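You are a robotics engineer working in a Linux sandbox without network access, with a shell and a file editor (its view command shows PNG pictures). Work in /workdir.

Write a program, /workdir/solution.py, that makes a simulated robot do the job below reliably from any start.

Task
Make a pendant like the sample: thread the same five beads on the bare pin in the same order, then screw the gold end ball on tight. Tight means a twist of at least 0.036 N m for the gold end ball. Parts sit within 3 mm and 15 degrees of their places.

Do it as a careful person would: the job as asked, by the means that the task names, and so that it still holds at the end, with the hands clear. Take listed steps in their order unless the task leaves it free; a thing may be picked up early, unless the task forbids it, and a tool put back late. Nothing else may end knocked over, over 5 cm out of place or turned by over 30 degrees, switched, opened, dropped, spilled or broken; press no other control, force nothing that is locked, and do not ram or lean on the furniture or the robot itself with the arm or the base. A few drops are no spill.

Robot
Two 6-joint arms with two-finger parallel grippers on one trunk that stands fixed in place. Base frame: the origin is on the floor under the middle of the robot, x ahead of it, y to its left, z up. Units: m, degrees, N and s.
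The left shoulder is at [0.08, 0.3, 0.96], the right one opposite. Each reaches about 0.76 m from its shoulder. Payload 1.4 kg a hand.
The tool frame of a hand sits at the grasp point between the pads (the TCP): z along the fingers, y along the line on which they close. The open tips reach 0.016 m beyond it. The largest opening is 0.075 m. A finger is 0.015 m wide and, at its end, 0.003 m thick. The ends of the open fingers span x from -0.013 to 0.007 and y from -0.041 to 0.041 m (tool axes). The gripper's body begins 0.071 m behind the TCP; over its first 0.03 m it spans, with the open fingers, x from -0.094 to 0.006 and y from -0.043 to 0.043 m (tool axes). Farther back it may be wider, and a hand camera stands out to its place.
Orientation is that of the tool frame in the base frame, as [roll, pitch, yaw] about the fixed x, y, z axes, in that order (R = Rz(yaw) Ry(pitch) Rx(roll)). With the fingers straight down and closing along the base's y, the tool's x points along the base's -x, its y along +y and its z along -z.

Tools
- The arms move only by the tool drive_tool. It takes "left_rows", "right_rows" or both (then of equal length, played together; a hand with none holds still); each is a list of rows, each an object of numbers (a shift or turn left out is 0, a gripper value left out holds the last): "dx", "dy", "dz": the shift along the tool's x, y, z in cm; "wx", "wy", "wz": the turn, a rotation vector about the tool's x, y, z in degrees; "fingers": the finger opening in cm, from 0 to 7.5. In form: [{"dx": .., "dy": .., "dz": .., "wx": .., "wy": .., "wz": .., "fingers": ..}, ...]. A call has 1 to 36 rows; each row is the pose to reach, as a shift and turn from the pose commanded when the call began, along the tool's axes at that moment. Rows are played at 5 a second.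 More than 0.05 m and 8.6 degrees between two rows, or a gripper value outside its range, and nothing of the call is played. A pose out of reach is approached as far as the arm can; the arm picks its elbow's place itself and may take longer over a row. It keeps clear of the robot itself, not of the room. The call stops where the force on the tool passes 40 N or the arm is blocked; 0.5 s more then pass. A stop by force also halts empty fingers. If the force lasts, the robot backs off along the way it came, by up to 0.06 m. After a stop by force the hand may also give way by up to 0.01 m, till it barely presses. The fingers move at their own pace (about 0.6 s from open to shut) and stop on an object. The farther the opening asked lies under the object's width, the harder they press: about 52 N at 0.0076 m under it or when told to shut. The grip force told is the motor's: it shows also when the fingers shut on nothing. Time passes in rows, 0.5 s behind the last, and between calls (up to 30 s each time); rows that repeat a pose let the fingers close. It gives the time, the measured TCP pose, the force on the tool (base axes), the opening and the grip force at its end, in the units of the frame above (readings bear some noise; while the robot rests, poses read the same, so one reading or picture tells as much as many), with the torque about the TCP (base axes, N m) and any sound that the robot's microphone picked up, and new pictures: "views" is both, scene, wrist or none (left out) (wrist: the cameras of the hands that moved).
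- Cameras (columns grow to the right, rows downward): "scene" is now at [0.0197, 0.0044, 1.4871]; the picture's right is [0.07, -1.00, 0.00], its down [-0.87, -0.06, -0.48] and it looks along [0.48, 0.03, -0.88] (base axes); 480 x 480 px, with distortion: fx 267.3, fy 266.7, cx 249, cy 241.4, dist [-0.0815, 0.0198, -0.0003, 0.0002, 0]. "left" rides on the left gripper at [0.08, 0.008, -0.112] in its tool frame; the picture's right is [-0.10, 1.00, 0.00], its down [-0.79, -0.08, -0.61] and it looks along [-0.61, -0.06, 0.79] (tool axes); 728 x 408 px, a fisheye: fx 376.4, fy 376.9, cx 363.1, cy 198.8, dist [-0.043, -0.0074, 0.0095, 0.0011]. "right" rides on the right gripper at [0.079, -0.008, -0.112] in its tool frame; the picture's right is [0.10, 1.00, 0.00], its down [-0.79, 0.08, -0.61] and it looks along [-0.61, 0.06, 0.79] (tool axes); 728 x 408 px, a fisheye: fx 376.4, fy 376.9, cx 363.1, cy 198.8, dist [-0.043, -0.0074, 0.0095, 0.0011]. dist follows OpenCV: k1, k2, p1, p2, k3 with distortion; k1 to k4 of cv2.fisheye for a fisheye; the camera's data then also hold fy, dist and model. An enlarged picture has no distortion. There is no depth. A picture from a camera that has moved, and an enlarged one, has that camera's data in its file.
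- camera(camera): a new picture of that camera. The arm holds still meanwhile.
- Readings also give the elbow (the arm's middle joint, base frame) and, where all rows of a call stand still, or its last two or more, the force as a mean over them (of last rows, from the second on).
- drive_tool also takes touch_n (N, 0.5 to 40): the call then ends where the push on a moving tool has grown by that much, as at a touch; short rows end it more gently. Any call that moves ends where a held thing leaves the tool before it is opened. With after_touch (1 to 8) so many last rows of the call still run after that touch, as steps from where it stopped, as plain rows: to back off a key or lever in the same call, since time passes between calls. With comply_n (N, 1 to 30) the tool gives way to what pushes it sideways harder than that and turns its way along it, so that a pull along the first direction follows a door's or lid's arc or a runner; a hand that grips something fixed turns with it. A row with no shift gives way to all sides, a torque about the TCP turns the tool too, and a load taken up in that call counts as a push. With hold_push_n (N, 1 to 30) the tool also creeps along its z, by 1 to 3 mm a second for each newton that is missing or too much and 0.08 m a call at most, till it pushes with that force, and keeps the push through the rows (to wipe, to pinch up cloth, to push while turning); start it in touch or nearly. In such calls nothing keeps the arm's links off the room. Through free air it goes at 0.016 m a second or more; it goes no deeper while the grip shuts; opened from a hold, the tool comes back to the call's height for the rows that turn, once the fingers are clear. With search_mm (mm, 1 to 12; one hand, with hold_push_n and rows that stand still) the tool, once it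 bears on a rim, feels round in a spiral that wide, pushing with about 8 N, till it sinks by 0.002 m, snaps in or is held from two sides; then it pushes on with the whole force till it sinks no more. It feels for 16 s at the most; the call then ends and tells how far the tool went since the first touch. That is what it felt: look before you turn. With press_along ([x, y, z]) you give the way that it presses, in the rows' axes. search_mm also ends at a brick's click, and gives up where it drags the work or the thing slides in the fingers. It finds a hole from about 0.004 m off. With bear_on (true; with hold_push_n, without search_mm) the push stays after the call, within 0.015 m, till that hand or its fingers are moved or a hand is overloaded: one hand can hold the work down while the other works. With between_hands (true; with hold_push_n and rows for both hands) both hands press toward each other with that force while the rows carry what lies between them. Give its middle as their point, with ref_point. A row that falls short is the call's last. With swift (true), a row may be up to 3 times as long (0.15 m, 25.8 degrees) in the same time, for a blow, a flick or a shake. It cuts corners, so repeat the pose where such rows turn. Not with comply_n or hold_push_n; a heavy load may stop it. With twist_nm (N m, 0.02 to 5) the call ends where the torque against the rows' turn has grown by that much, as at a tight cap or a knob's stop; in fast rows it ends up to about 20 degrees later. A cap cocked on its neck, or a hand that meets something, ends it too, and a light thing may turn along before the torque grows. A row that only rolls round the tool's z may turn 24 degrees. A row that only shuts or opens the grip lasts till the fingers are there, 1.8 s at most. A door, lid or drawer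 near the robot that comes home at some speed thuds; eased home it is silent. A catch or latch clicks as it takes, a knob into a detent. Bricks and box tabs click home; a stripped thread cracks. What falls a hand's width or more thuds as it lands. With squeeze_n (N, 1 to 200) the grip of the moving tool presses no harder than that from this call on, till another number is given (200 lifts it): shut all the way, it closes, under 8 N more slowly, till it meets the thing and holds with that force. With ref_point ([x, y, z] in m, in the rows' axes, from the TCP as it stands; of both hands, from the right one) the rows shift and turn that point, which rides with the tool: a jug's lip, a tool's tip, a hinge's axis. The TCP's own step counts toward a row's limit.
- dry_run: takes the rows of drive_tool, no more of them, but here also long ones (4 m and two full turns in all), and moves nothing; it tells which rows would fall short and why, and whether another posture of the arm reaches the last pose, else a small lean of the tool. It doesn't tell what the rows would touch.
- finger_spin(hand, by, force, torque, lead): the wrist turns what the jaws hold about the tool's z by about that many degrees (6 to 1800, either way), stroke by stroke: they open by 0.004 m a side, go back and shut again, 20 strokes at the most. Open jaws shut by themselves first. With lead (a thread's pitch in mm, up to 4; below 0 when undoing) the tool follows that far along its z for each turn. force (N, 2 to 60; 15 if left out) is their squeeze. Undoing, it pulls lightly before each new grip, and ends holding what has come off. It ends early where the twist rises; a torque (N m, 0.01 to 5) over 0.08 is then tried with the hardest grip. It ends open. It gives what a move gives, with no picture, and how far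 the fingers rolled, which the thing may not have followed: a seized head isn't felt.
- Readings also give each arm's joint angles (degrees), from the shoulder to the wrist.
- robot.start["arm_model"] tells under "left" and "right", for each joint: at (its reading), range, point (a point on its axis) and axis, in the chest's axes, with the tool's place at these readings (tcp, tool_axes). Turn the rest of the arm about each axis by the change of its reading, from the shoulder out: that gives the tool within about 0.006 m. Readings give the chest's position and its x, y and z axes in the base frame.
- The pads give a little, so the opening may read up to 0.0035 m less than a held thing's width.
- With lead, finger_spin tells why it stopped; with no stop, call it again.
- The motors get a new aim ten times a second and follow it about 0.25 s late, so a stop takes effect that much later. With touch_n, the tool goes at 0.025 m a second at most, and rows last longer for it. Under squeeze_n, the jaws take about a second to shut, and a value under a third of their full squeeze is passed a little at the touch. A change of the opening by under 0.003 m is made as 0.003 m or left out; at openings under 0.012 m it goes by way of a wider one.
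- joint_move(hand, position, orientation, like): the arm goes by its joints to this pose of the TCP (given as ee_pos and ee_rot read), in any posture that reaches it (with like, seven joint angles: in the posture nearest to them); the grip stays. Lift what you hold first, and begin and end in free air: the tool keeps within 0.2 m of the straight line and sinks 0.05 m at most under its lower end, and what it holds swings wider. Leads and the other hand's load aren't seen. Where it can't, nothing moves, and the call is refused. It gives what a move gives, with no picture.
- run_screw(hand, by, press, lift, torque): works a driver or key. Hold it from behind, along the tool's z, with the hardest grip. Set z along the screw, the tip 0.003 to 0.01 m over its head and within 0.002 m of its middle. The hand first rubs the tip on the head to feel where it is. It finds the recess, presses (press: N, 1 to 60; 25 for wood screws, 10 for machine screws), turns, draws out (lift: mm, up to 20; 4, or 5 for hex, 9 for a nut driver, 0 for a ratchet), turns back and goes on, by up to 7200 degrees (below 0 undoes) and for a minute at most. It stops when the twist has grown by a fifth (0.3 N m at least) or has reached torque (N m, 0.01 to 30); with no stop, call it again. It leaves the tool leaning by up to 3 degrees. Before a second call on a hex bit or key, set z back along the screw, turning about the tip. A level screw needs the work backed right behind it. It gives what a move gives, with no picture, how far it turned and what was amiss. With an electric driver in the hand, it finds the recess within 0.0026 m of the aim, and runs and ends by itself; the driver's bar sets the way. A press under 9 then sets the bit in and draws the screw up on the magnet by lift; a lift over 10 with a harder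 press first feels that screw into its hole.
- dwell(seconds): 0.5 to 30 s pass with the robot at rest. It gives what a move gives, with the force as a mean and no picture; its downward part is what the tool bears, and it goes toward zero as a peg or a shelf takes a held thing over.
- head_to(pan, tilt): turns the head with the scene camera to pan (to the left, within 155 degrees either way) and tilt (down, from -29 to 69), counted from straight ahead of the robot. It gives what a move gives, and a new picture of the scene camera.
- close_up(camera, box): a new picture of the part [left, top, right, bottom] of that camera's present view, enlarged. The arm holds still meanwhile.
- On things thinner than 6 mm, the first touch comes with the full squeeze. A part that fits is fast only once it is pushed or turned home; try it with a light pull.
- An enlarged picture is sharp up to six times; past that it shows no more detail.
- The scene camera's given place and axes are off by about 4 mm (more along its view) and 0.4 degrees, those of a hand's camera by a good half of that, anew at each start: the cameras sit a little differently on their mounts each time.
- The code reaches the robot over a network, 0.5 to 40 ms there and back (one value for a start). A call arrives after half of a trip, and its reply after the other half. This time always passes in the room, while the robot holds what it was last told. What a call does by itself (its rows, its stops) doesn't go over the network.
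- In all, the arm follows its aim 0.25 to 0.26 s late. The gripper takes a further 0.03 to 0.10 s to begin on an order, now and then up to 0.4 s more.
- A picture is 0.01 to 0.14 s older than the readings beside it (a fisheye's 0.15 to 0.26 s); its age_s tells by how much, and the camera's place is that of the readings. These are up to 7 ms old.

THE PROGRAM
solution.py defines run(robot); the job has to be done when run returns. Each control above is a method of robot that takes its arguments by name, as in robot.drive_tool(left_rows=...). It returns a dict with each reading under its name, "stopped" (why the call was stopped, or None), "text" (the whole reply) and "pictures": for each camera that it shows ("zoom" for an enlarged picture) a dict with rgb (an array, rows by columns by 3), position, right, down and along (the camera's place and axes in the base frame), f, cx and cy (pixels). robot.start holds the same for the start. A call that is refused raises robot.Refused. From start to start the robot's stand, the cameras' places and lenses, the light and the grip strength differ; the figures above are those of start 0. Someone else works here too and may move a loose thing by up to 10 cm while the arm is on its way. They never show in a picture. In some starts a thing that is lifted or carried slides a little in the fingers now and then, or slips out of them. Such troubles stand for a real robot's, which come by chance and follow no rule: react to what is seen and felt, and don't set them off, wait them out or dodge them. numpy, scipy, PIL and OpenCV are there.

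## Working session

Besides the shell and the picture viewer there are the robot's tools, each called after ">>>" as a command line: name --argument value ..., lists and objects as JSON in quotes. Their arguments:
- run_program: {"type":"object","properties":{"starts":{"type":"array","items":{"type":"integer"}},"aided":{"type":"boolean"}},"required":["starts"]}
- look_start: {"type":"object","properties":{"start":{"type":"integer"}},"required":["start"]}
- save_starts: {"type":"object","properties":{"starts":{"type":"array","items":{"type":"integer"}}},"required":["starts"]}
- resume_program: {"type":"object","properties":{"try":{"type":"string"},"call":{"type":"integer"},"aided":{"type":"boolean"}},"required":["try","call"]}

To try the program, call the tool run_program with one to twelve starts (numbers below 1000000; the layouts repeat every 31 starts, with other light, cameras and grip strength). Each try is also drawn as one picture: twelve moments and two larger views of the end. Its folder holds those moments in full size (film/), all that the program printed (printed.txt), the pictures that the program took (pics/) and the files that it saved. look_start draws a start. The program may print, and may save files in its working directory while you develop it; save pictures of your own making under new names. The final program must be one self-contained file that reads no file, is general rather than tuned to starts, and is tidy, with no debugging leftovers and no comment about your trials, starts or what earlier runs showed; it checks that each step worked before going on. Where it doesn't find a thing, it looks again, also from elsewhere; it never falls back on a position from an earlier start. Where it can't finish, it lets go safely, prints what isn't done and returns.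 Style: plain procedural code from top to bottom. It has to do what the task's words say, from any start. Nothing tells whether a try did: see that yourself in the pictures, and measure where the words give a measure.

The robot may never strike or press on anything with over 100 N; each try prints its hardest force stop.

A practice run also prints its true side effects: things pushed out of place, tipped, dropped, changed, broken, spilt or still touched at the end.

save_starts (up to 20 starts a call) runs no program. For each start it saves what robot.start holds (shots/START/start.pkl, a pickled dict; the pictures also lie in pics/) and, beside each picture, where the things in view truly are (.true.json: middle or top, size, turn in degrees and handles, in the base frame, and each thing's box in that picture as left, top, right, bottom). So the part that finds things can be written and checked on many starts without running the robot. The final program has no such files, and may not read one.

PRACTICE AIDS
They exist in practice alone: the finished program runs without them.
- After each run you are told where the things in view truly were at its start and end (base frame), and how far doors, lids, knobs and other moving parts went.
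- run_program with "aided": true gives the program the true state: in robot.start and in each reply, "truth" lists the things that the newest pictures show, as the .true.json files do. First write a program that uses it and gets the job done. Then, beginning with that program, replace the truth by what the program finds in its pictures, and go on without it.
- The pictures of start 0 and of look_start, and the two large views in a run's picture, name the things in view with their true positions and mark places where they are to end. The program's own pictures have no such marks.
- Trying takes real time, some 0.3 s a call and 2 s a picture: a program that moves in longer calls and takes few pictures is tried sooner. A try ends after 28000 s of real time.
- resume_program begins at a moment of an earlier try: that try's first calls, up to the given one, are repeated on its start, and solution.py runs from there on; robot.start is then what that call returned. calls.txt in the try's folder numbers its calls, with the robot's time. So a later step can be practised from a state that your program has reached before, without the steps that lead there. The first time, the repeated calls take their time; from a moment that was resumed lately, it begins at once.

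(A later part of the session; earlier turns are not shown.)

>>> run_program --starts '[310,404,498,592,686,780,874,968,1062,2157,3087,4031]' --aided true

```text
start 310: the program ran to its end; ended at 787 s after 506 calls; force stops 0; side effects: none; picture: runs/043_start310/film.png
truly, at the start (base frame, m): green glass bead middle [0.455, 0.11, 0.824], turned -90.0 degrees; fluted silver bead middle [0.375, -0.11, 0.823], turned -90.0 degrees; white pearl bead middle [0.38, 0.155, 0.825], turned -90.0 degrees; pink glass bead middle [0.455, 0.155, 0.824], turned -90.0 degrees; black glass bead middle [0.38, 0.065, 0.823], turned -90.0 degrees; gold end ball middle [0.375, -0.155, 0.826], turned -90.0 degrees; sample pendant middle [0.475, -0.135, 0.861], turned -90.0 degrees; blue glass bead middle [0.38, 0.11, 0.824], turned -90.0 degrees; packing drawer middle [0.503, 0.25, 0.699], slid to 0.0 (shut 0.0, open 0.28); red glass bead middle [0.375, -0.065, 0.823], turned -90.0 degrees; terminal enter key middle [0.601, -0.174, 0.827], slid to -0.0 (shut 0.0, open 0.002); terminal zero key middle [0.601, -0.15, 0.827], slid to -0.0 (shut 0.0, open 0.002); terminal nine key middle [0.622, -0.174, 0.827], slid to -0.0 (shut 0.0, open 0.002); terminal clear key middle [0.601, -0.126, 0.827], slid to -0.0 (shut 0.0, open 0.002); terminal eight key middle [0.622, -0.15, 0.827], slid to -0.0 (shut 0.0, open 0.002); terminal six key middle [0.643, -0.174, 0.827], slid to -0.0 (shut 0.0, open 0.002)
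truly, at the end (base frame, m): green glass bead middle [0.426, 0.0, 0.841], turned -100.0 degrees; fluted silver bead middle [0.426, 0.001, 0.851], turned -90.0 degrees; white pearl bead middle [0.425, 0.0, 0.862], turned -104.0 degrees; pink glass bead middle [0.426, 0.0, 0.874], turned -114.0 degrees; black glass bead middle [0.426, 0.0, 0.884], turned -99.0 degrees; gold end ball middle [0.425, 0.0, 0.895], turned -170.0 degrees; sample pendant middle [0.475, -0.135, 0.861], turned -90.0 degrees; blue glass bead middle [0.38, 0.11, 0.824], turned -90.0 degrees; packing drawer middle [0.503, 0.25, 0.699], slid to 0.0 (shut 0.0, open 0.28); red glass bead middle [0.375, -0.065, 0.823], turned -90.0 degrees; terminal enter key middle [0.601, -0.174, 0.827], slid to -0.0 (shut 0.0, open 0.002); terminal zero key middle [0.601, -0.15, 0.827], slid to -0.0 (shut 0.0, open 0.002); terminal nine key middle [0.622, -0.174, 0.827], slid to -0.0 (shut 0.0, open 0.002); terminal eight key middle [0.622, -0.15, 0.827], slid to -0.0 (shut 0.0, open 0.002); terminal clear key middle [0.601, -0.126, 0.827], slid to -0.0 (shut 0.0, open 0.002); terminal six key middle [0.643, -0.174, 0.827], slid to -0.0 (shut 0.0, open 0.002)
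truly, parts that move: packing drawer slides from 0 (shut) to 280 (open) mm: 0 at the start, 0 to 0 on the way, 0 at the end; terminal enter key slides from 0 (shut) to 2 (open) mm: -0 at the start, -0 to -0 on the way, -0 at the end; terminal zero key slides from 0 (shut) to 2 (open) mm: -0 at the start, -0 to -0 on the way, -0 at the end; terminal nine key slides from 0 (shut) to 2 (open) mm: -0 at the start, -0 to -0 on the way, -0 at the end; terminal clear key slides from 0 (shut) to 2 (open) mm: -0 at the start, -0 to -0 on the way, -0 at the end; terminal eight key slides from 0 (shut) to 2 (open) mm: -0 at the start, -0 to -0 on the way, -0 at the end; terminal six key slides from 0 (shut) to 2 (open) mm: -0 at the start, -0 to -0 on the way, -0 at the end; terminal seven key slides from 0 (shut) to 2 (open) mm: -0 at the start, -0 to -0 on the way, -0 at the end
Done: green, silver, white, pink, black and the gold ball, screwed tight.

start 404: the program ran to its end; ended at 856 s after 562 calls; force stops 0; side effects: none; picture: runs/043_start404/film.png
truly, at the start (base frame, m): green glass bead middle [0.505, 0.16, 0.824], turned -90.0 degrees; fluted silver bead middle [0.425, -0.06, 0.823], turned -90.0 degrees; white pearl bead middle [0.43, 0.205, 0.825], turned -90.0 degrees; pink glass bead middle [0.505, 0.205, 0.824], turned -90.0 degrees; black glass bead middle [0.43, 0.115, 0.823], turned -90.0 degrees; gold end ball middle [0.425, -0.105, 0.826], turned -90.0 degrees; blue glass bead middle [0.43, 0.16, 0.824], turned -90.0 degrees; packing drawer middle [0.553, 0.3, 0.699], slid to 0.0 (shut 0.0, open 0.28); sample pendant middle [0.525, -0.085, 0.861], turned -90.0 degrees; bare pendant pin middle [0.475, 0.05, 0.857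], turned -90.0 degrees; bead board middle [0.475, 0.05, 0.816], turned -90.0 degrees; red glass bead middle [0.425, -0.015, 0.823], turned -90.0 degrees; terminal enter key middle [0.651, -0.124, 0.827], slid to -0.0 (shut 0.0, open 0.002); terminal zero key middle [0.651, -0.1, 0.827], slid to -0.0 (shut 0.0, open 0.002); terminal nine key middle [0.672, -0.124, 0.827], slid to -0.0 (shut 0.0, open 0.002); terminal clear key middle [0.651, -0.076, 0.827], slid to -0.0 (shut 0.0, open 0.002)
truly, at the end (base frame, m): green glass bead middle [0.475, 0.05, 0.841], turned -106.0 degrees; fluted silver bead middle [0.475, 0.05, 0.851], turned -83.0 degrees; white pearl bead middle [0.475, 0.05, 0.862], turned -107.0 degrees; pink glass bead middle [0.475, 0.051, 0.874], turned -116.0 degrees; black glass bead middle [0.475, 0.05, 0.884], turned -101.0 degrees; gold end ball middle [0.475, 0.05, 0.895], turned -176.0 degrees; blue glass bead middle [0.43, 0.16, 0.824], turned -90.0 degrees; packing drawer middle [0.553, 0.3, 0.699], slid to 0.0 (shut 0.0, open 0.28); sample pendant middle [0.525, -0.085, 0.861], turned -90.0 degrees; bare pendant pin middle [0.475, 0.05, 0.857], turned -92.0 degrees; red glass bead middle [0.425, -0.015, 0.823], turned -90.0 degrees; bead board middle [0.475, 0.05, 0.816], turned -90.0 degrees; terminal enter key middle [0.651, -0.124, 0.827], slid to -0.0 (shut 0.0, open 0.002)
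truly, parts that move: packing drawer slides from 0 (shut) to 280 (open) mm: 0 at the start, 0 to 0 on the way, 0 at the end; terminal enter key slides from 0 (shut) to 2 (open) mm: -0 at the start, -0 to -0 on the way, -0 at the end; terminal zero key slides from 0 (shut) to 2 (open) mm: -0 at the start, -0 to -0 on the way, -0 at the end; terminal nine key slides from 0 (shut) to 2 (open) mm: -0 at the start, -0 to -0 on the way, -0 at the end; terminal clear key slides from 0 (shut) to 2 (open) mm: -0 at the start, -0 to -0 on the way, -0 at the end; terminal eight key slides from 0 (shut) to 2 (open) mm: -0 at the start, -0 to -0 on the way, -0 at the end; terminal six key slides from 0 (shut) to 2 (open) mm: -0 at the start, -0 to -0 on the way, -0 at the end; terminal seven key slides from 0 (shut) to 2 (open) mm: -0 at the start, -0 to -0 on the way, -0 at the end
Done: green, silver, white, pink, black and the gold ball, screwed tight.

start 498: the program ran to its end; ended at 834 s after 541 calls; force stops 0; side effects: none; picture: runs/043_start498/film.png
truly, at the start (base frame, m): green glass bead middle [0.455, 0.16, 0.824], turned -90.0 degrees; fluted silver bead middle [0.375, -0.06, 0.823], turned -90.0 degrees; white pearl bead middle [0.38, 0.205, 0.825], turned -90.0 degrees; pink glass bead middle [0.455, 0.205, 0.824], turned -90.0 degrees; black glass bead middle [0.38, 0.115, 0.823], turned -90.0 degrees; gold end ball middle [0.375, -0.105, 0.826], turned -90.0 degrees; blue glass bead middle [0.38, 0.16, 0.824], turned -90.0 degrees; packing drawer middle [0.503, 0.3, 0.699], slid to 0.0 (shut 0.0, open 0.28); sample pendant middle [0.475, -0.085, 0.861], turned -90.0 degrees; bare pendant pin middle [0.425, 0.05, 0.857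], turned -90.0 degrees; bead board middle [0.425, 0.05, 0.816], turned -90.0 degrees; terminal enter key middle [0.601, -0.124, 0.827], slid to -0.0 (shut 0.0, open 0.002); terminal nine key middle [0.622, -0.124, 0.827], slid to -0.0 (shut 0.0, open 0.002); terminal zero key middle [0.601, -0.1, 0.827], slid to -0.0 (shut 0.0, open 0.002); red glass bead middle [0.375, -0.015, 0.823], turned -90.0 degrees; terminal eight key middle [0.622, -0.1, 0.827], slid to -0.0 (shut 0.0, open 0.002)
truly, at the end (base frame, m): green glass bead middle [0.425, 0.05, 0.841], turned -106.0 degrees; fluted silver bead middle [0.426, 0.05, 0.851], turned -82.0 degrees; white pearl bead middle [0.425, 0.05, 0.862], turned -107.0 degrees; pink glass bead middle [0.425, 0.05, 0.874], turned -120.0 degrees; black glass bead middle [0.425, 0.05, 0.884], turned -102.0 degrees; gold end ball middle [0.425, 0.05, 0.895], turned 172.0 degrees; blue glass bead middle [0.38, 0.16, 0.824], turned -90.0 degrees; packing drawer middle [0.503, 0.3, 0.699], slid to 0.0 (shut 0.0, open 0.28); sample pendant middle [0.475, -0.085, 0.861], turned -90.0 degrees; bare pendant pin middle [0.425, 0.05, 0.857], turned -92.0 degrees; bead board middle [0.425, 0.05, 0.816], turned -90.0 degrees; terminal enter key middle [0.601, -0.124, 0.827], slid to -0.0 (shut 0.0, open 0.002); red glass bead middle [0.375, -0.015, 0.823], turned -90.0 degrees; terminal nine key middle [0.622, -0.124, 0.827], slid to -0.0 (shut 0.0, open 0.002); terminal zero key middle [0.601, -0.1, 0.827], slid to -0.0 (shut 0.0, open 0.002); frosted rose bangle middle [0.737, 0.518, 0.817], turned -87.0 degrees
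truly, parts that move: packing drawer slides from 0 (shut) to 280 (open) mm: 0 at the start, 0 to 0 on the way, 0 at the end; terminal enter key slides from 0 (shut) to 2 (open) mm: -0 at the start, -0 to -0 on the way, -0 at the end; terminal nine key slides from 0 (shut) to 2 (open) mm: -0 at the start, -0 to -0 on the way, -0 at the end; terminal zero key slides from 0 (shut) to 2 (open) mm: -0 at the start, -0 to -0 on the way, -0 at the end; terminal eight key slides from 0 (shut) to 2 (open) mm: -0 at the start, -0 to -0 on the way, -0 at the end; terminal six key slides from 0 (shut) to 2 (open) mm: -0 at the start, -0 to -0 on the way, -0 at the end; terminal clear key slides from 0 (shut) to 2 (open) mm: -0 at the start, -0 to -0 on the way, -0 at the end; terminal five key slides from 0 (shut) to 2 (open) mm: -0 at the start, -0 to -0 on the way, -0 at the end
Done: green, silver, white, pink, black and the gold ball, screwed tight.

start 592: the program ran to its end; ended at 788 s after 531 calls; force stops 0; side effects: none; picture: runs/043_start592/film.png
truly, at the start (base frame, m): green glass bead middle [0.455, -0.04, 0.824], turned -90.0 degrees; fluted silver bead middle [0.375, -0.26, 0.823], turned -90.0 degrees; white pearl bead middle [0.38, 0.005, 0.825], turned -90.0 degrees; pink glass bead middle [0.455, 0.005, 0.824], turned -90.0 degrees; black glass bead middle [0.38, -0.085, 0.823], turned -90.0 degrees; gold end ball middle [0.375, -0.305, 0.826], turned -90.0 degrees; sample pendant middle [0.475, -0.285, 0.861], turned -90.0 degrees; red glass bead middle [0.375, -0.215, 0.823], turned -90.0 degrees; bare pendant pin middle [0.425, -0.15, 0.857], turned -90.0 degrees; bead board middle [0.425, -0.15, 0.816], turned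 -90.0 degrees; terminal zero key middle [0.601, -0.3, 0.827], slid to -0.0 (shut 0.0, open 0.002); terminal enter key middle [0.601, -0.324, 0.827], slid to -0.0 (shut 0.0, open 0.002); terminal clear key middle [0.601, -0.276, 0.827], slid to -0.0 (shut 0.0, open 0.002); terminal eight key middle [0.622, -0.3, 0.827], slid to -0.0 (shut 0.0, open 0.002); terminal nine key middle [0.622, -0.324, 0.827], slid to -0.0 (shut 0.0, open 0.002); terminal seven key middle [0.622, -0.276, 0.827], slid to -0.0 (shut 0.0, open 0.002)
truly, at the end (base frame, m): green glass bead middle [0.426, -0.15, 0.841], turned -97.0 degrees; fluted silver bead middle [0.425, -0.15, 0.851], turned -85.0 degrees; white pearl bead middle [0.426, -0.15, 0.862], turned -118.0 degrees; pink glass bead middle [0.425, -0.15, 0.874], turned -109.0 degrees; black glass bead middle [0.425, -0.15, 0.884], turned -111.0 degrees; gold end ball middle [0.425, -0.15, 0.895], turned 162.0 degrees; sample pendant middle [0.475, -0.285, 0.861], turned -90.0 degrees; red glass bead middle [0.375, -0.215, 0.823], turned -90.0 degrees; bare pendant pin middle [0.425, -0.15, 0.857], turned -92.0 degrees; bead board middle [0.425, -0.15, 0.816], turned -90.0 degrees; terminal enter key middle [0.601, -0.324, 0.827], slid to -0.0 (shut 0.0, open 0.002); terminal zero key middle [0.601, -0.3, 0.827], slid to -0.0 (shut 0.0, open 0.002); terminal clear key middle [0.601, -0.276, 0.827], slid to -0.0 (shut 0.0, open 0.002); terminal nine key middle [0.622, -0.324, 0.827], slid to -0.0 (shut 0.0, open 0.002); terminal eight key middle [0.622, -0.3, 0.827], slid to -0.0 (shut 0.0, open 0.002); terminal seven key middle [0.622, -0.276, 0.827], slid to -0.0 (shut 0.0, open 0.002)
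truly, parts that move: terminal zero key slides from 0 (shut) to 2 (open) mm: -0 at the start, -0 to -0 on the way, -0 at the end; terminal enter key slides from 0 (shut) to 2 (open) mm: -0 at the start, -0 to -0 on the way, -0 at the end; terminal clear key slides from 0 (shut) to 2 (open) mm: -0 at the start, -0 to -0 on the way, -0 at the end; terminal eight key slides from 0 (shut) to 2 (open) mm: -0 at the start, -0 to -0 on the way, -0 at the end; terminal nine key slides from 0 (shut) to 2 (open) mm: -0 at the start, -0 to -0 on the way, -0 at the end; terminal seven key slides from 0 (shut) to 2 (open) mm: -0 at the start, -0 to -0 on the way, -0 at the end; packing drawer slides from 0 (shut) to 280 (open) mm: 0 at the start, 0 to 0 on the way, 0 at the end; pink ring box lid turns from 0 (shut) to 100 (open) degrees: -0 at the start, -0 to -0 on the way, -0 at the end
Done: green, silver, white, pink, black and the gold ball, screwed tight.

start 686: the program ran to its end; ended at 723 s after 477 calls; force stops 0; side effects: none; picture: runs/043_start686/film.png
truly, at the start (base frame, m): green glass bead middle [0.505, 0.01, 0.824], turned -90.0 degrees; fluted silver bead middle [0.425, -0.21, 0.823], turned -90.0 degrees; white pearl bead middle [0.43, 0.055, 0.825], turned -90.0 degrees; pink glass bead middle [0.505, 0.055, 0.824], turned -90.0 degrees; black glass bead middle [0.43, -0.035, 0.823], turned -90.0 degrees; gold end ball middle [0.425, -0.255, 0.826], turned -90.0 degrees; sample pendant middle [0.525, -0.235, 0.861], turned -90.0 degrees; red glass bead middle [0.425, -0.165, 0.823], turned -90.0 degrees; bare pendant pin middle [0.475, -0.1, 0.857], turned -90.0 degrees; bead board middle [0.475, -0.1, 0.816],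 turned -90.0 degrees; terminal enter key middle [0.651, -0.274, 0.827], slid to -0.0 (shut 0.0, open 0.002); terminal zero key middle [0.651, -0.25, 0.827], slid to -0.0 (shut 0.0, open 0.002); terminal clear key middle [0.651, -0.226, 0.827], slid to -0.0 (shut 0.0, open 0.002); terminal nine key middle [0.672, -0.274, 0.827], slid to -0.0 (shut 0.0, open 0.002); terminal eight key middle [0.672, -0.25, 0.827], slid to -0.0 (shut 0.0, open 0.002); packing drawer middle [0.553, 0.15, 0.699], slid to 0.0 (shut 0.0, open 0.28)
truly, at the end (base frame, m): green glass bead middle [0.476, -0.1, 0.841], turned -99.0 degrees; fluted silver bead middle [0.476, -0.1, 0.851], turned -88.0 degrees; white pearl bead middle [0.476, -0.1, 0.862], turned -109.0 degrees; pink glass bead middle [0.476, -0.1, 0.874], turned -103.0 degrees; black glass bead middle [0.476, -0.1, 0.884], turned -108.0 degrees; gold end ball middle [0.475, -0.1, 0.895], turned -155.0 degrees; sample pendant middle [0.525, -0.235, 0.861], turned -90.0 degrees; red glass bead middle [0.425, -0.165, 0.823], turned -90.0 degrees; bare pendant pin middle [0.475, -0.1, 0.857], turned -92.0 degrees; bead board middle [0.475, -0.1, 0.816], turned -90.0 degrees; terminal enter key middle [0.651, -0.274, 0.827], slid to -0.0 (shut 0.0, open 0.002); terminal zero key middle [0.651, -0.25, 0.827], slid to -0.0 (shut 0.0, open 0.002); terminal nine key middle [0.672, -0.274, 0.827], slid to -0.0 (shut 0.0, open 0.002); terminal clear key middle [0.651, -0.226, 0.827], slid to -0.0 (shut 0.0, open 0.002); terminal eight key middle [0.672, -0.25, 0.827], slid to -0.0 (shut 0.0, open 0.002); terminal six key middle [0.693, -0.274, 0.827], slid to -0.0 (shut 0.0, open 0.002)
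truly, parts that move: terminal enter key slides from 0 (shut) to 2 (open) mm: -0 at the start, -0 to -0 on the way, -0 at the end; terminal zero key slides from 0 (shut) to 2 (open) mm: -0 at the start, -0 to -0 on the way, -0 at the end; terminal clear key slides from 0 (shut) to 2 (open) mm: -0 at the start, -0 to -0 on the way, -0 at the end; terminal nine key slides from 0 (shut) to 2 (open) mm: -0 at the start, -0 to -0 on the way, -0 at the end; terminal eight key slides from 0 (shut) to 2 (open) mm: -0 at the start, -0 to -0 on the way, -0 at the end; packing drawer slides from 0 (shut) to 280 (open) mm: 0 at the start, 0 to 0 on the way, 0 at the end; terminal seven key slides from 0 (shut) to 2 (open) mm: -0 at the start, -0 to -0 on the way, -0 at the end; pink ring box lid turns from 0 (shut) to 100 (open) degrees: -0 at the start, -0 to -0 on the way, -0 at the end
Done: green, silver, white, pink, black and the gold ball, screwed tight.

start 780: the program ran to its end; ended at 861 s after 555 calls; force stops 0; side effects: none; picture: runs/043_start780/film.png
truly, at the start (base frame, m): green glass bead middle [0.455, 0.06, 0.824], turned -90.0 degrees; fluted silver bead middle [0.375, -0.16, 0.823], turned -90.0 degrees; white pearl bead middle [0.38, 0.105, 0.825], turned -90.0 degrees; pink glass bead middle [0.455, 0.105, 0.824], turned -90.0 degrees; black glass bead middle [0.38, 0.015, 0.823], turned -90.0 degrees; gold end ball middle [0.375, -0.205, 0.826], turned -90.0 degrees; sample pendant middle [0.475, -0.185, 0.861], turned -90.0 degrees; red glass bead middle [0.375, -0.115, 0.823], turned -90.0 degrees; terminal enter key middle [0.601, -0.224, 0.827], slid to -0.0 (shut 0.0, open 0.002); terminal zero key middle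 [0.601, -0.2, 0.827], slid to -0.0 (shut 0.0, open 0.002); packing drawer middle [0.503, 0.2, 0.699], slid to 0.0 (shut 0.0, open 0.28); terminal nine key middle [0.622, -0.224, 0.827], slid to -0.0 (shut 0.0, open 0.002); terminal clear key middle [0.601, -0.176, 0.827], slid to -0.0 (shut 0.0, open 0.002); blue glass bead middle [0.38, 0.06, 0.824], turned -90.0 degrees; terminal eight key middle [0.622, -0.2, 0.827], slid to -0.0 (shut 0.0, open 0.002); bare pendant pin middle [0.425, -0.05, 0.857], turned -90.0 degrees
truly, at the end (base frame, m): green glass bead middle [0.425, -0.049, 0.841], turned -102.0 degrees; fluted silver bead middle [0.426, -0.05, 0.851], turned -91.0 degrees; white pearl bead middle [0.426, -0.049, 0.862], turned -102.0 degrees; pink glass bead middle [0.425, -0.05, 0.874], turned -104.0 degrees; black glass bead middle [0.426, -0.049, 0.884], turned -108.0 degrees; gold end ball middle [0.425, -0.05, 0.895], turned -172.0 degrees; sample pendant middle [0.475, -0.185, 0.861], turned -90.0 degrees; red glass bead middle [0.375, -0.115, 0.823], turned -90.0 degrees; terminal enter key middle [0.601, -0.224, 0.827], slid to -0.0 (shut 0.0, open 0.002); terminal zero key middle [0.601, -0.2, 0.827], slid to -0.0 (shut 0.0, open 0.002); terminal nine key middle [0.622, -0.224, 0.827], slid to -0.0 (shut 0.0, open 0.002); terminal clear key middle [0.601, -0.176, 0.827], slid to -0.0 (shut 0.0, open 0.002); terminal eight key middle [0.622, -0.2, 0.827], slid to -0.0 (shut 0.0, open 0.002); terminal six key middle [0.643, -0.224, 0.827], slid to -0.0 (shut 0.0, open 0.002); blue glass bead middle [0.38, 0.06, 0.824], turned -90.0 degrees; bare pendant pin middle [0.425, -0.05, 0.857], turned -92.0 degrees
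truly, parts that move: terminal enter key slides from 0 (shut) to 2 (open) mm: -0 at the start, -0 to -0 on the way, -0 at the end; terminal zero key slides from 0 (shut) to 2 (open) mm: -0 at the start, -0 to -0 on the way, -0 at the end; packing drawer slides from 0 (shut) to 280 (open) mm: 0 at the start, 0 to 0 on the way, 0 at the end; terminal nine key slides from 0 (shut) to 2 (open) mm: -0 at the start, -0 to -0 on the way, -0 at the end; terminal clear key slides from 0 (shut) to 2 (open) mm: -0 at the start, -0 to -0 on the way, -0 at the end; terminal eight key slides from 0 (shut) to 2 (open) mm: -0 at the start, -0 to -0 on the way, -0 at the end; terminal seven key slides from 0 (shut) to 2 (open) mm: -0 at the start, -0 to -0 on the way, -0 at the end; terminal six key slides from 0 (shut) to 2 (open) mm: -0 at the start, -0 to -0 on the way, -0 at the end
Done: green, silver, white, pink, black and the gold ball, screwed tight.

start 874: the program ran to its end; ended at 802 s after 513 calls; force stops 0; side effects: none; picture: runs/043_start874/film.png
truly, at the start (base frame, m): green glass bead middle [0.405, 0.06, 0.824], turned -90.0 degrees; fluted silver bead middle [0.325, -0.16, 0.823], turned -90.0 degrees; white pearl bead middle [0.33, 0.105, 0.825], turned -90.0 degrees; pink glass bead middle [0.405, 0.105, 0.824], turned -90.0 degrees; black glass bead middle [0.33, 0.015, 0.823], turned -90.0 degrees; gold end ball middle [0.325, -0.205, 0.826], turned -90.0 degrees; sample pendant middle [0.425, -0.185, 0.861], turned -90.0 degrees; terminal enter key middle [0.551, -0.224, 0.827], slid to -0.0 (shut 0.0, open 0.002); terminal zero key middle [0.551, -0.2, 0.827], slid to -0.0 (shut 0.0, open 0.002); terminal nine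 key middle [0.572, -0.224, 0.827], slid to -0.0 (shut 0.0, open 0.002); terminal clear key middle [0.551, -0.176, 0.827], slid to -0.0 (shut 0.0, open 0.002); terminal eight key middle [0.572, -0.2, 0.827], slid to -0.0 (shut 0.0, open 0.002); red glass bead middle [0.325, -0.115, 0.823], turned -90.0 degrees; terminal six key middle [0.593, -0.224, 0.827], slid to -0.0 (shut 0.0, open 0.002); packing drawer middle [0.453, 0.2, 0.699], slid to 0.0 (shut 0.0, open 0.28); terminal seven key middle [0.572, -0.176, 0.827], slid to -0.0 (shut 0.0, open 0.002)
truly, at the end (base frame, m): green glass bead middle [0.375, -0.05, 0.841], turned -103.0 degrees; fluted silver bead middle [0.375, -0.05, 0.851], turned -88.0 degrees; white pearl bead middle [0.375, -0.05, 0.862], turned -101.0 degrees; pink glass bead middle [0.375, -0.05, 0.874], turned -114.0 degrees; black glass bead middle [0.375, -0.05, 0.884], turned -112.0 degrees; gold end ball middle [0.375, -0.05, 0.895], turned -179.0 degrees; sample pendant middle [0.425, -0.185, 0.861], turned -90.0 degrees; terminal enter key middle [0.551, -0.224, 0.827], slid to -0.0 (shut 0.0, open 0.002); red glass bead middle [0.325, -0.115, 0.823], turned -90.0 degrees; terminal zero key middle [0.551, -0.2, 0.827], slid to -0.0 (shut 0.0, open 0.002); terminal nine key middle [0.572, -0.224, 0.827], slid to -0.0 (shut 0.0, open 0.002); terminal eight key middle [0.572, -0.2, 0.827], slid to -0.0 (shut 0.0, open 0.002); terminal clear key middle [0.551, -0.176, 0.827], slid to -0.0 (shut 0.0, open 0.002); terminal six key middle [0.593, -0.224, 0.827], slid to -0.0 (shut 0.0, open 0.002); terminal seven key middle [0.572, -0.176, 0.827], slid to -0.0 (shut 0.0, open 0.002); terminal five key middle [0.593, -0.2, 0.827], slid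 to -0.0 (shut 0.0, open 0.002)
truly, parts that move: terminal enter key slides from 0 (shut) to 2 (open) mm: -0 at the start, -0 to -0 on the way, -0 at the end; terminal zero key slides from 0 (shut) to 2 (open) mm: -0 at the start, -0 to -0 on the way, -0 at the end; terminal nine key slides from 0 (shut) to 2 (open) mm: -0 at the start, -0 to -0 on the way, -0 at the end; terminal clear key slides from 0 (shut) to 2 (open) mm: -0 at the start, -0 to -0 on the way, -0 at the end; terminal eight key slides from 0 (shut) to 2 (open) mm: -0 at the start, -0 to -0 on the way, -0 at the end; terminal six key slides from 0 (shut) to 2 (open) mm: -0 at the start, -0 to -0 on the way, -0 at the end; packing drawer slides from 0 (shut) to 280 (open) mm: 0 at the start, 0 to 0 on the way, 0 at the end; terminal seven key slides from 0 (shut) to 2 (open) mm: -0 at the start, -0 to -0 on the way, -0 at the end
Done: green, silver, white, pink, black and the gold ball, screwed tight.

start 968: the program ran to its end; ended at 810 s after 514 calls; force stops 0; side effects: none; picture: runs/043_start968/film.png
truly, at the start (base frame, m): green glass bead middle [0.555, 0.11, 0.824], turned -90.0 degrees; fluted silver bead middle [0.475, -0.11, 0.823], turned -90.0 degrees; white pearl bead middle [0.48, 0.155, 0.825], turned -90.0 degrees; pink glass bead middle [0.555, 0.155, 0.824], turned -90.0 degrees; black glass bead middle [0.48, 0.065, 0.823], turned -90.0 degrees; gold end ball middle [0.475, -0.155, 0.826], turned -90.0 degrees; blue glass bead middle [0.48, 0.11, 0.824], turned -90.0 degrees; sample pendant middle [0.575, -0.135, 0.861], turned -90.0 degrees; red glass bead middle [0.475, -0.065, 0.823], turned -90.0 degrees; packing drawer middle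 [0.603, 0.25, 0.699], slid to 0.0 (shut 0.0, open 0.28); bare pendant pin middle [0.525, 0.0, 0.857], turned -90.0 degrees; bead board middle [0.525, 0.0, 0.816], turned -90.0 degrees; terminal enter key middle [0.701, -0.174, 0.827], slid to -0.0 (shut 0.0, open 0.002); terminal zero key middle [0.701, -0.15, 0.827], slid to -0.0 (shut 0.0, open 0.002); terminal nine key middle [0.722, -0.174, 0.827], slid to -0.0 (shut 0.0, open 0.002); terminal clear key middle [0.701, -0.126, 0.827], slid to -0.0 (shut 0.0, open 0.002)
truly, at the end (base frame, m): green glass bead middle [0.525, 0.001, 0.841], turned -103.0 degrees; fluted silver bead middle [0.525, 0.001, 0.851], turned -103.0 degrees; white pearl bead middle [0.525, 0.001, 0.862], turned -104.0 degrees; pink glass bead middle [0.525, 0.001, 0.874], turned -112.0 degrees; black glass bead middle [0.526, 0.001, 0.884], turned -99.0 degrees; gold end ball middle [0.525, 0.0, 0.895], turned -175.0 degrees; blue glass bead middle [0.48, 0.11, 0.824], turned -90.0 degrees; sample pendant middle [0.575, -0.135, 0.861], turned -90.0 degrees; red glass bead middle [0.475, -0.065, 0.823], turned -90.0 degrees; packing drawer middle [0.603, 0.25, 0.699], slid to 0.0 (shut 0.0, open 0.28)
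truly, parts that move: packing drawer slides from 0 (shut) to 280 (open) mm: 0 at the start, 0 to 0 on the way, 0 at the end; terminal enter key slides from 0 (shut) to 2 (open) mm: -0 at the start, -0 to -0 on the way, -0 at the end; terminal zero key slides from 0 (shut) to 2 (open) mm: -0 at the start, -0 to -0 on the way, -0 at the end; terminal nine key slides from 0 (shut) to 2 (open) mm: -0 at the start, -0 to -0 on the way, -0 at the end; terminal clear key slides from 0 (shut) to 2 (open) mm: -0 at the start, -0 to -0 on the way, -0 at the end; terminal eight key slides from 0 (shut) to 2 (open) mm: -0 at the start, -0 to -0 on the way, -0 at the end; terminal seven key slides from 0 (shut) to 2 (open) mm: -0 at the start, -0 to -0 on the way, -0 at the end; pink ring box lid turns from 0 (shut) to 100 (open) degrees: -0 at the start, -0 to -0 on the way, -0 at the end
Done: green, silver, white, pink, black and the gold ball, screwed tight.

start 1062: the program ran to its end; ended at 796 s after 502 calls; force stops 0; side effects: none; picture: runs/043_start1062/film.png
truly, at the start (base frame, m): green glass bead middle [0.505, 0.11, 0.824], turned -90.0 degrees; fluted silver bead middle [0.425, -0.11, 0.823], turned -90.0 degrees; white pearl bead middle [0.43, 0.155, 0.825], turned -90.0 degrees; pink glass bead middle [0.505, 0.155, 0.824], turned -90.0 degrees; black glass bead middle [0.43, 0.065, 0.823], turned -90.0 degrees; gold end ball middle [0.425, -0.155, 0.826], turned -90.0 degrees; blue glass bead middle [0.43, 0.11, 0.824], turned -90.0 degrees; sample pendant middle [0.525, -0.135, 0.861], turned -90.0 degrees; red glass bead middle [0.425, -0.065, 0.823], turned -90.0 degrees; packing drawer middle [0.553, 0.25, 0.699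], slid to 0.0 (shut 0.0, open 0.28); terminal enter key middle [0.651, -0.174, 0.827], slid to -0.0 (shut 0.0, open 0.002); terminal zero key middle [0.651, -0.15, 0.827], slid to -0.0 (shut 0.0, open 0.002); terminal nine key middle [0.672, -0.174, 0.827], slid to -0.0 (shut 0.0, open 0.002); bare pendant pin middle [0.475, 0.0, 0.857], turned -90.0 degrees; terminal clear key middle [0.651, -0.126, 0.827], slid to -0.0 (shut 0.0, open 0.002); bead board middle [0.475, 0.0, 0.816], turned -90.0 degrees
truly, at the end (base frame, m): green glass bead middle [0.476, 0.0, 0.841], turned -93.0 degrees; fluted silver bead middle [0.476, 0.0, 0.851], turned -93.0 degrees; white pearl bead middle [0.475, 0.0, 0.862], turned -95.0 degrees; pink glass bead middle [0.475, -0.001, 0.874], turned -102.0 degrees; black glass bead middle [0.476, 0.0, 0.884], turned -100.0 degrees; gold end ball middle [0.475, 0.0, 0.895], turned -172.0 degrees; blue glass bead middle [0.43, 0.11, 0.824], turned -90.0 degrees; sample pendant middle [0.525, -0.135, 0.861], turned -90.0 degrees; red glass bead middle [0.425, -0.065, 0.823], turned -90.0 degrees; packing drawer middle [0.553, 0.25, 0.699], slid to 0.0 (shut 0.0, open 0.28); terminal enter key middle [0.651, -0.174, 0.827], slid to -0.0 (shut 0.0, open 0.002); terminal zero key middle [0.651, -0.15, 0.827], slid to -0.0 (shut 0.0, open 0.002); terminal nine key middle [0.672, -0.174, 0.827], slid to -0.0 (shut 0.0, open 0.002); bare pendant pin middle [0.475, 0.0, 0.857], turned -92.0 degrees; terminal clear key middle [0.651, -0.126, 0.827], slid to -0.0 (shut 0.0, open 0.002); terminal eight key middle [0.672, -0.15, 0.827], slid to -0.0 (shut 0.0, open 0.002)
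truly, parts that move: packing drawer slides from 0 (shut) to 280 (open) mm: 0 at the start, 0 to 0 on the way, 0 at the end; terminal enter key slides from 0 (shut) to 2 (open) mm: -0 at the start, -0 to -0 on the way, -0 at the end; terminal zero key slides from 0 (shut) to 2 (open) mm: -0 at the start, -0 to -0 on the way, -0 at the end; terminal nine key slides from 0 (shut) to 2 (open) mm: -0 at the start, -0 to -0 on the way, -0 at the end; terminal clear key slides from 0 (shut) to 2 (open) mm: -0 at the start, -0 to -0 on the way, -0 at the end; terminal eight key slides from 0 (shut) to 2 (open) mm: -0 at the start, -0 to -0 on the way, -0 at the end; terminal six key slides from 0 (shut) to 2 (open) mm: -0 at the start, -0 to -0 on the way, -0 at the end; terminal seven key slides from 0 (shut) to 2 (open) mm: -0 at the start, -0 to -0 on the way, -0 at the end
Done: green, silver, white, pink, black and the gold ball, screwed tight.

start 2157: the program ran to its end; ended at 801 s after 530 calls; force stops 0; side effects: none; picture: runs/043_start2157/film.png
truly, at the start (base frame, m): green glass bead middle [0.455, -0.04, 0.824], turned -90.0 degrees; fluted silver bead middle [0.375, -0.26, 0.823], turned -90.0 degrees; white pearl bead middle [0.38, 0.005, 0.825], turned -90.0 degrees; pink glass bead middle [0.455, 0.005, 0.824], turned -90.0 degrees; black glass bead middle [0.38, -0.085, 0.823], turned -90.0 degrees; gold end ball middle [0.375, -0.305, 0.826], turned -90.0 degrees; sample pendant middle [0.475, -0.285, 0.861], turned -90.0 degrees; red glass bead middle [0.375, -0.215, 0.823], turned -90.0 degrees; bare pendant pin middle [0.425, -0.15, 0.857], turned -90.0 degrees; bead board middle [0.425, -0.15, 0.816], turned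 -90.0 degrees; terminal zero key middle [0.601, -0.3, 0.827], slid to -0.0 (shut 0.0, open 0.002); terminal clear key middle [0.601, -0.276, 0.827], slid to -0.0 (shut 0.0, open 0.002); terminal enter key middle [0.601, -0.324, 0.827], slid to -0.0 (shut 0.0, open 0.002); terminal eight key middle [0.622, -0.3, 0.827], slid to -0.0 (shut 0.0, open 0.002); terminal seven key middle [0.622, -0.276, 0.827], slid to -0.0 (shut 0.0, open 0.002); terminal nine key middle [0.622, -0.324, 0.827], slid to -0.0 (shut 0.0, open 0.002)
truly, at the end (base frame, m): green glass bead middle [0.426, -0.15, 0.841], turned -101.0 degrees; fluted silver bead middle [0.425, -0.15, 0.851], turned -86.0 degrees; white pearl bead middle [0.426, -0.15, 0.862], turned -114.0 degrees; pink glass bead middle [0.426, -0.15, 0.874], turned -109.0 degrees; black glass bead middle [0.426, -0.15, 0.884], turned -111.0 degrees; gold end ball middle [0.425, -0.15, 0.895], turned -154.0 degrees; sample pendant middle [0.475, -0.285, 0.861], turned -90.0 degrees; red glass bead middle [0.375, -0.215, 0.823], turned -90.0 degrees; bare pendant pin middle [0.425, -0.15, 0.857], turned -92.0 degrees; bead board middle [0.425, -0.15, 0.816], turned -90.0 degrees; terminal enter key middle [0.601, -0.324, 0.827], slid to -0.0 (shut 0.0, open 0.002); terminal zero key middle [0.601, -0.3, 0.827], slid to -0.0 (shut 0.0, open 0.002); terminal clear key middle [0.601, -0.276, 0.827], slid to -0.0 (shut 0.0, open 0.002); terminal nine key middle [0.622, -0.324, 0.827], slid to -0.0 (shut 0.0, open 0.002); terminal eight key middle [0.622, -0.3, 0.827], slid to -0.0 (shut 0.0, open 0.002); terminal seven key middle [0.622, -0.276, 0.827], slid to -0.0 (shut 0.0, open 0.002)
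truly, parts that move: terminal zero key slides from 0 (shut) to 2 (open) mm: -0 at the start, -0 to -0 on the way, -0 at the end; terminal clear key slides from 0 (shut) to 2 (open) mm: -0 at the start, -0 to -0 on the way, -0 at the end; terminal enter key slides from 0 (shut) to 2 (open) mm: -0 at the start, -0 to -0 on the way, -0 at the end; terminal eight key slides from 0 (shut) to 2 (open) mm: -0 at the start, -0 to -0 on the way, -0 at the end; terminal seven key slides from 0 (shut) to 2 (open) mm: -0 at the start, -0 to -0 on the way, -0 at the end; terminal nine key slides from 0 (shut) to 2 (open) mm: -0 at the start, -0 to -0 on the way, -0 at the end; packing drawer slides from 0 (shut) to 280 (open) mm: 0 at the start, 0 to 0 on the way, 0 at the end; pink ring box lid turns from 0 (shut) to 100 (open) degrees: -0 at the start, -0 to -0 on the way, -0 at the end
Done: green, silver, white, pink, black and the gold ball, screwed tight.

start 3087: the program ran to its end; ended at 675 s after 446 calls; force stops 0; side effects: none; picture: runs/043_start3087/film.png
truly, at the start (base frame, m): green glass bead middle [0.455, -0.04, 0.824], turned -90.0 degrees; fluted silver bead middle [0.375, -0.26, 0.823], turned -90.0 degrees; white pearl bead middle [0.38, 0.005, 0.825], turned -90.0 degrees; pink glass bead middle [0.455, 0.005, 0.824], turned -90.0 degrees; black glass bead middle [0.38, -0.085, 0.823], turned -90.0 degrees; gold end ball middle [0.375, -0.305, 0.826], turned -90.0 degrees; sample pendant middle [0.475, -0.285, 0.861], turned -90.0 degrees; red glass bead middle [0.375, -0.215, 0.823], turned -90.0 degrees; bare pendant pin middle [0.425, -0.15, 0.857], turned -90.0 degrees; bead board middle [0.425, -0.15, 0.816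], turned -90.0 degrees; terminal zero key middle [0.601, -0.3, 0.827], slid to -0.0 (shut 0.0, open 0.002); terminal enter key middle [0.601, -0.324, 0.827], slid to -0.0 (shut 0.0, open 0.002); terminal clear key middle [0.601, -0.276, 0.827], slid to -0.0 (shut 0.0, open 0.002); terminal eight key middle [0.622, -0.3, 0.827], slid to -0.0 (shut 0.0, open 0.002); terminal nine key middle [0.622, -0.324, 0.827], slid to -0.0 (shut 0.0, open 0.002); terminal seven key middle [0.622, -0.276, 0.827], slid to -0.0 (shut 0.0, open 0.002)
truly, at the end (base frame, m): green glass bead middle [0.425, -0.15, 0.841], turned -100.0 degrees; fluted silver bead middle [0.426, -0.15, 0.851], turned -86.0 degrees; white pearl bead middle [0.426, -0.15, 0.862], turned -127.0 degrees; pink glass bead middle [0.426, -0.15, 0.874], turned -110.0 degrees; black glass bead middle [0.425, -0.15, 0.884], turned -112.0 degrees; gold end ball middle [0.425, -0.15, 0.895], turned -161.0 degrees; sample pendant middle [0.475, -0.285, 0.861], turned -90.0 degrees; red glass bead middle [0.375, -0.215, 0.823], turned -90.0 degrees; bare pendant pin middle [0.425, -0.15, 0.857], turned -92.0 degrees; bead board middle [0.425, -0.15, 0.816], turned -90.0 degrees; terminal enter key middle [0.601, -0.324, 0.827], slid to -0.0 (shut 0.0, open 0.002); terminal zero key middle [0.601, -0.3, 0.827], slid to -0.0 (shut 0.0, open 0.002); terminal clear key middle [0.601, -0.276, 0.827], slid to -0.0 (shut 0.0, open 0.002); terminal nine key middle [0.622, -0.324, 0.827], slid to -0.0 (shut 0.0, open 0.002); terminal eight key middle [0.622, -0.3, 0.827], slid to -0.0 (shut 0.0, open 0.002); terminal seven key middle [0.622, -0.276, 0.827], slid to -0.0 (shut 0.0, open 0.002)
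truly, parts that move: terminal zero key slides from 0 (shut) to 2 (open) mm: -0 at the start, -0 to -0 on the way, -0 at the end; terminal enter key slides from 0 (shut) to 2 (open) mm: -0 at the start, -0 to -0 on the way, -0 at the end; terminal clear key slides from 0 (shut) to 2 (open) mm: -0 at the start, -0 to -0 on the way, -0 at the end; terminal eight key slides from 0 (shut) to 2 (open) mm: -0 at the start, -0 to -0 on the way, -0 at the end; terminal nine key slides from 0 (shut) to 2 (open) mm: -0 at the start, -0 to -0 on the way, -0 at the end; terminal seven key slides from 0 (shut) to 2 (open) mm: -0 at the start, -0 to -0 on the way, -0 at the end; packing drawer slides from 0 (shut) to 280 (open) mm: 0 at the start, 0 to 0 on the way, 0 at the end; pink ring box lid turns from 0 (shut) to 100 (open) degrees: -0 at the start, -0 to -0 on the way, -0 at the end
Done: green, silver, white, pink, black and the gold ball, screwed tight.

start 4031: the program ran to its end; ended at 832 s after 537 calls; force stops 0; side effects: none; picture: runs/043_start4031/film.png
truly, at the start (base frame, m): green glass bead middle [0.505, 0.16, 0.824], turned -90.0 degrees; fluted silver bead middle [0.425, -0.06, 0.823], turned -90.0 degrees; white pearl bead middle [0.43, 0.205, 0.825], turned -90.0 degrees; pink glass bead middle [0.505, 0.205, 0.824], turned -90.0 degrees; black glass bead middle [0.43, 0.115, 0.823], turned -90.0 degrees; gold end ball middle [0.425, -0.105, 0.826], turned -90.0 degrees; blue glass bead middle [0.43, 0.16, 0.824], turned -90.0 degrees; packing drawer middle [0.553, 0.3, 0.699], slid to 0.0 (shut 0.0, open 0.28); sample pendant middle [0.525, -0.085, 0.861], turned -90.0 degrees; bare pendant pin middle [0.475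, 0.05, 0.857], turned -90.0 degrees; bead board middle [0.475, 0.05, 0.816], turned -90.0 degrees; red glass bead middle [0.425, -0.015, 0.823], turned -90.0 degrees; terminal enter key middle [0.651, -0.124, 0.827], slid to -0.0 (shut 0.0, open 0.002); terminal zero key middle [0.651, -0.1, 0.827], slid to -0.0 (shut 0.0, open 0.002); terminal nine key middle [0.672, -0.124, 0.827], slid to -0.0 (shut 0.0, open 0.002); terminal clear key middle [0.651, -0.076, 0.827], slid to -0.0 (shut 0.0, open 0.002)
truly, at the end (base frame, m): green glass bead middle [0.476, 0.05, 0.841], turned -104.0 degrees; fluted silver bead middle [0.475, 0.049, 0.851], turned -91.0 degrees; white pearl bead middle [0.475, 0.05, 0.862], turned -107.0 degrees; pink glass bead middle [0.475, 0.05, 0.874], turned -117.0 degrees; black glass bead middle [0.475, 0.05, 0.884], turned -100.0 degrees; gold end ball middle [0.475, 0.05, 0.895], turned -171.0 degrees; blue glass bead middle [0.43, 0.16, 0.824], turned -90.0 degrees; packing drawer middle [0.553, 0.3, 0.699], slid to 0.0 (shut 0.0, open 0.28); sample pendant middle [0.525, -0.085, 0.861], turned -90.0 degrees; bare pendant pin middle [0.475, 0.05, 0.857], turned -92.0 degrees; red glass bead middle [0.425, -0.015, 0.823], turned -90.0 degrees; bead board middle [0.475, 0.05, 0.816], turned -90.0 degrees; terminal enter key middle [0.651, -0.124, 0.827], slid to -0.0 (shut 0.0, open 0.002)
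truly, parts that move: packing drawer slides from 0 (shut) to 280 (open) mm: 0 at the start, 0 to 0 on the way, 0 at the end; terminal enter key slides from 0 (shut) to 2 (open) mm: -0 at the start, -0 to -0 on the way, -0 at the end; terminal zero key slides from 0 (shut) to 2 (open) mm: -0 at the start, -0 to -0 on the way, -0 at the end; terminal nine key slides from 0 (shut) to 2 (open) mm: -0 at the start, -0 to -0 on the way, -0 at the end; terminal clear key slides from 0 (shut) to 2 (open) mm: -0 at the start, -0 to -0 on the way, -0 at the end; terminal eight key slides from 0 (shut) to 2 (open) mm: -0 at the start, -0 to -0 on the way, -0 at the end; terminal six key slides from 0 (shut) to 2 (open) mm: -0 at the start, -0 to -0 on the way, -0 at the end; terminal seven key slides from 0 (shut) to 2 (open) mm: -0 at the start, -0 to -0 on the way, -0 at the end
Done: green, silver, white, pink, black and the gold ball, screwed tight.
```

```bash
cd /workdir; rm -rf src_v7; cp -r src src_v7; python3 marg.py 043; for d in runs/043_start*; do echo -n "${d##*start}: "; grep STROKE $d/dbg.txt | awk '{printf "%s ", ($4=="None"?"X":int($4*1000))}'; echo; done
```

```text
sample ball      n= 12 low 0.31(2157) 0.32(3087) | med 0.48 | high 0.5(780) 0.51(1062)
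sample misfit    n= 12 low 0.32(780) 0.32(968) | med 0.44 | high 0.51(498) 0.62(310)
sample lead      n= 12 low 0.23(4031) 0.27(1062) | med 0.36 | high 0.45(874) 0.47(2157)
final ball       n= 12 low 0.55(498) 0.55(592) | med 0.6 | high 0.61(686) 0.66(310)
final misfit     n= 12 low 0.31(3087) 0.33(2157) | med 0.55 | high 0.78(1062) 0.87(310)
final lead       n= 12 low 0.19(4031) 0.23(1062) | med 0.3 | high 0.43(2157) 0.46(3087)
mount scale      n= 24 low 0.966(686) 0.98(3087) | med 1.006 | high 1.039(874) 1.05(2157)
mount shift      n= 24 low 0.7(780) 1.5(310) | med 3.5 | high 7.0(686) 8.2(2157)
board ratio      n= 48 low 0.99(3087) 0.99(310) | med 1.0 | high 1.01(968) 1.02(968)
holder           n= 48 low 0.56(2157) 0.58(1062) | med 0.71 | high 0.78(686) 0.8(404)
survey green     n= 12 low 0.59(4031) 0.61(968) | med 0.67 | high 0.68(310) 0.69(874)
survey pink      n= 12 low 0.6(4031) 0.6(968) | med 0.68 | high 0.7(3087) 0.72(874)
survey blue      n= 12 low 0.66(498) 0.67(4031) | med 0.7 | high 0.73(2157) 0.73(874)
survey red       n= 12 low 0.63(968) 0.64(4031) | med 0.67 | high 0.68(874) 0.69(2157)
survey white     n= 12 low 0.68(4031) 0.76(498) | med 0.81 | high 0.83(3087) 0.84(874)
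survey gold      n= 12 low 0.55(310) 0.55(498) | med 0.58 | high 0.6(780) 0.61(2157)
survey silver    n= 12 low 0.39(498) 0.44(4031) | med 0.51 | high 0.56(968) 0.57(404)
survey black     n= 12 low 0.42(592) 0.42(968) | med 0.46 | high 0.5(780) 0.53(310)
register holder  n= 20 low 0.66(498) 0.69(310) | med 0.75 | high 0.78(780) 0.79(2157)
register dz      n= 20 low -1.77(498) -1.74(686) | med 0.11 | high 2.43(498) 4.56(1062)
first score      n= 72 low 0.52(3087) 0.58(968) | med 0.76 | high 0.87(968) 0.88(1062)
first off        n= 72 low 0.3(874) 0.4(968) | med 2.8 | high 7.6(874) 7.9(686)
pick score       n=258 low 0.56(4031) 0.57(3087) | med 0.72 | high 0.8(968) 0.81(968)
picks            n= 72 low 2(1062) 2(1062) | med 3 | high 7(780) 8(2157)
pin holder       n= 91 low 0.62(498) 0.67(310) | med 0.74 | high 0.79(874) 0.8(2157)
pin z            n= 91 low -2.4(1062) -2.4(780) | med 0.0 | high 2.9(968) 2.9(968)
lean             n= 91 low 0.1(404) 0.2(498) | med 0.6 | high 1.5(686) 1.5(686)
tip              n= 91 low 0.46(498) 0.48(874) | med 0.62 | high 0.72(686) 0.73(686)
pin off          n= 91 low 0.1(1062) 0.1(1062) | med 1.1 | high 2.8(968) 2.9(968)
mouth            n= 60 low 0.47(780) 0.5(310) | med 0.63 | high 0.68(4031) 0.68(874)
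tilt             n= 60 low 0(2157) 0(2157) | med 1 | high 7(3087) 7(686)
land holder      n=862 low 0.57(310) 0.57(310) | med 0.75 | high 0.83(3087) 0.83(3087)
held score       n=862 low 0.43(780) 0.44(1062) | med 0.53 | high 0.65(686) 0.66(592)
release score    n= 72 low 0.52(498) 0.56(2157) | med 0.71 | high 0.79(968) 0.82(498)
release tone     n= 72 low 0.0(1062) 0.0(1062) | med 0.0 | high 0.26(310) 0.34(686)
release off      n= 72 low 0.1(498) 0.2(498) | med 1.6 | high 3.3(686) 3.3(874)
ball score       n=413 low 0.32(498) 0.34(4031) | med 0.44 | high 0.52(310) 0.52(310)
fails            n= 12 low 0(3087) 0(498) | med 1 | high 3(780) 5(592)
lost grips       n= 12 low 0(1062) 0(2157) | med 0 | high 1(4031) 1(404)
strokes          n= 12 low 20(310) 20(4031) | med 21 | high 23(874) 24(498)
free max         n= 12 low 0.04(3087) 0.052(2157) | med 0.06 | high 0.118(498) 0.13(874)
tight            n= 12 low 0.108(592) 0.12(498) | med 0.135 | high 0.155(310) 0.158(4031)
1062: 27 53 50 28 50 45 40 32 55 48 50 22 28 50 50 35 40 50 95 130 140 
2157: 48 20 22 22 35 28 20 40 5 52 25 32 38 40 40 42 28 48 78 93 128 
3087: 35 40 38 30 35 18 22 17 38 27 17 35 32 35 28 38 32 35 65 153 135 
310: 30 48 35 48 53 20 35 38 30 38 32 32 55 28 42 58 50 38 90 155 
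4031: 28 68 42 60 53 32 42 38 40 40 52 55 38 40 32 40 42 50 105 X 158 
404: 45 55 45 53 45 53 57 53 53 48 32 40 45 55 42 38 42 32 82 X 128 130 
498: 55 42 55 5 50 48 20 35 42 55 48 38 57 42 30 65 40 47 85 118 95 88 135 120 
592: 38 28 28 20 42 35 55 17 40 35 35 22 45 30 12 32 15 40 55 130 108 
686: 32 35 12 45 30 35 32 60 45 30 40 45 25 58 38 45 30 45 90 120 
780: 68 38 38 40 27 55 50 30 40 40 60 60 32 62 58 32 62 50 92 155 130 
874: 40 70 48 38 22 48 30 30 45 40 38 28 22 28 55 25 40 28 70 130 82 148 150 
968: 55 68 40 30 45 72 53 28 45 55 32 40 55 68 42 70 58 45 73 160 150 
```

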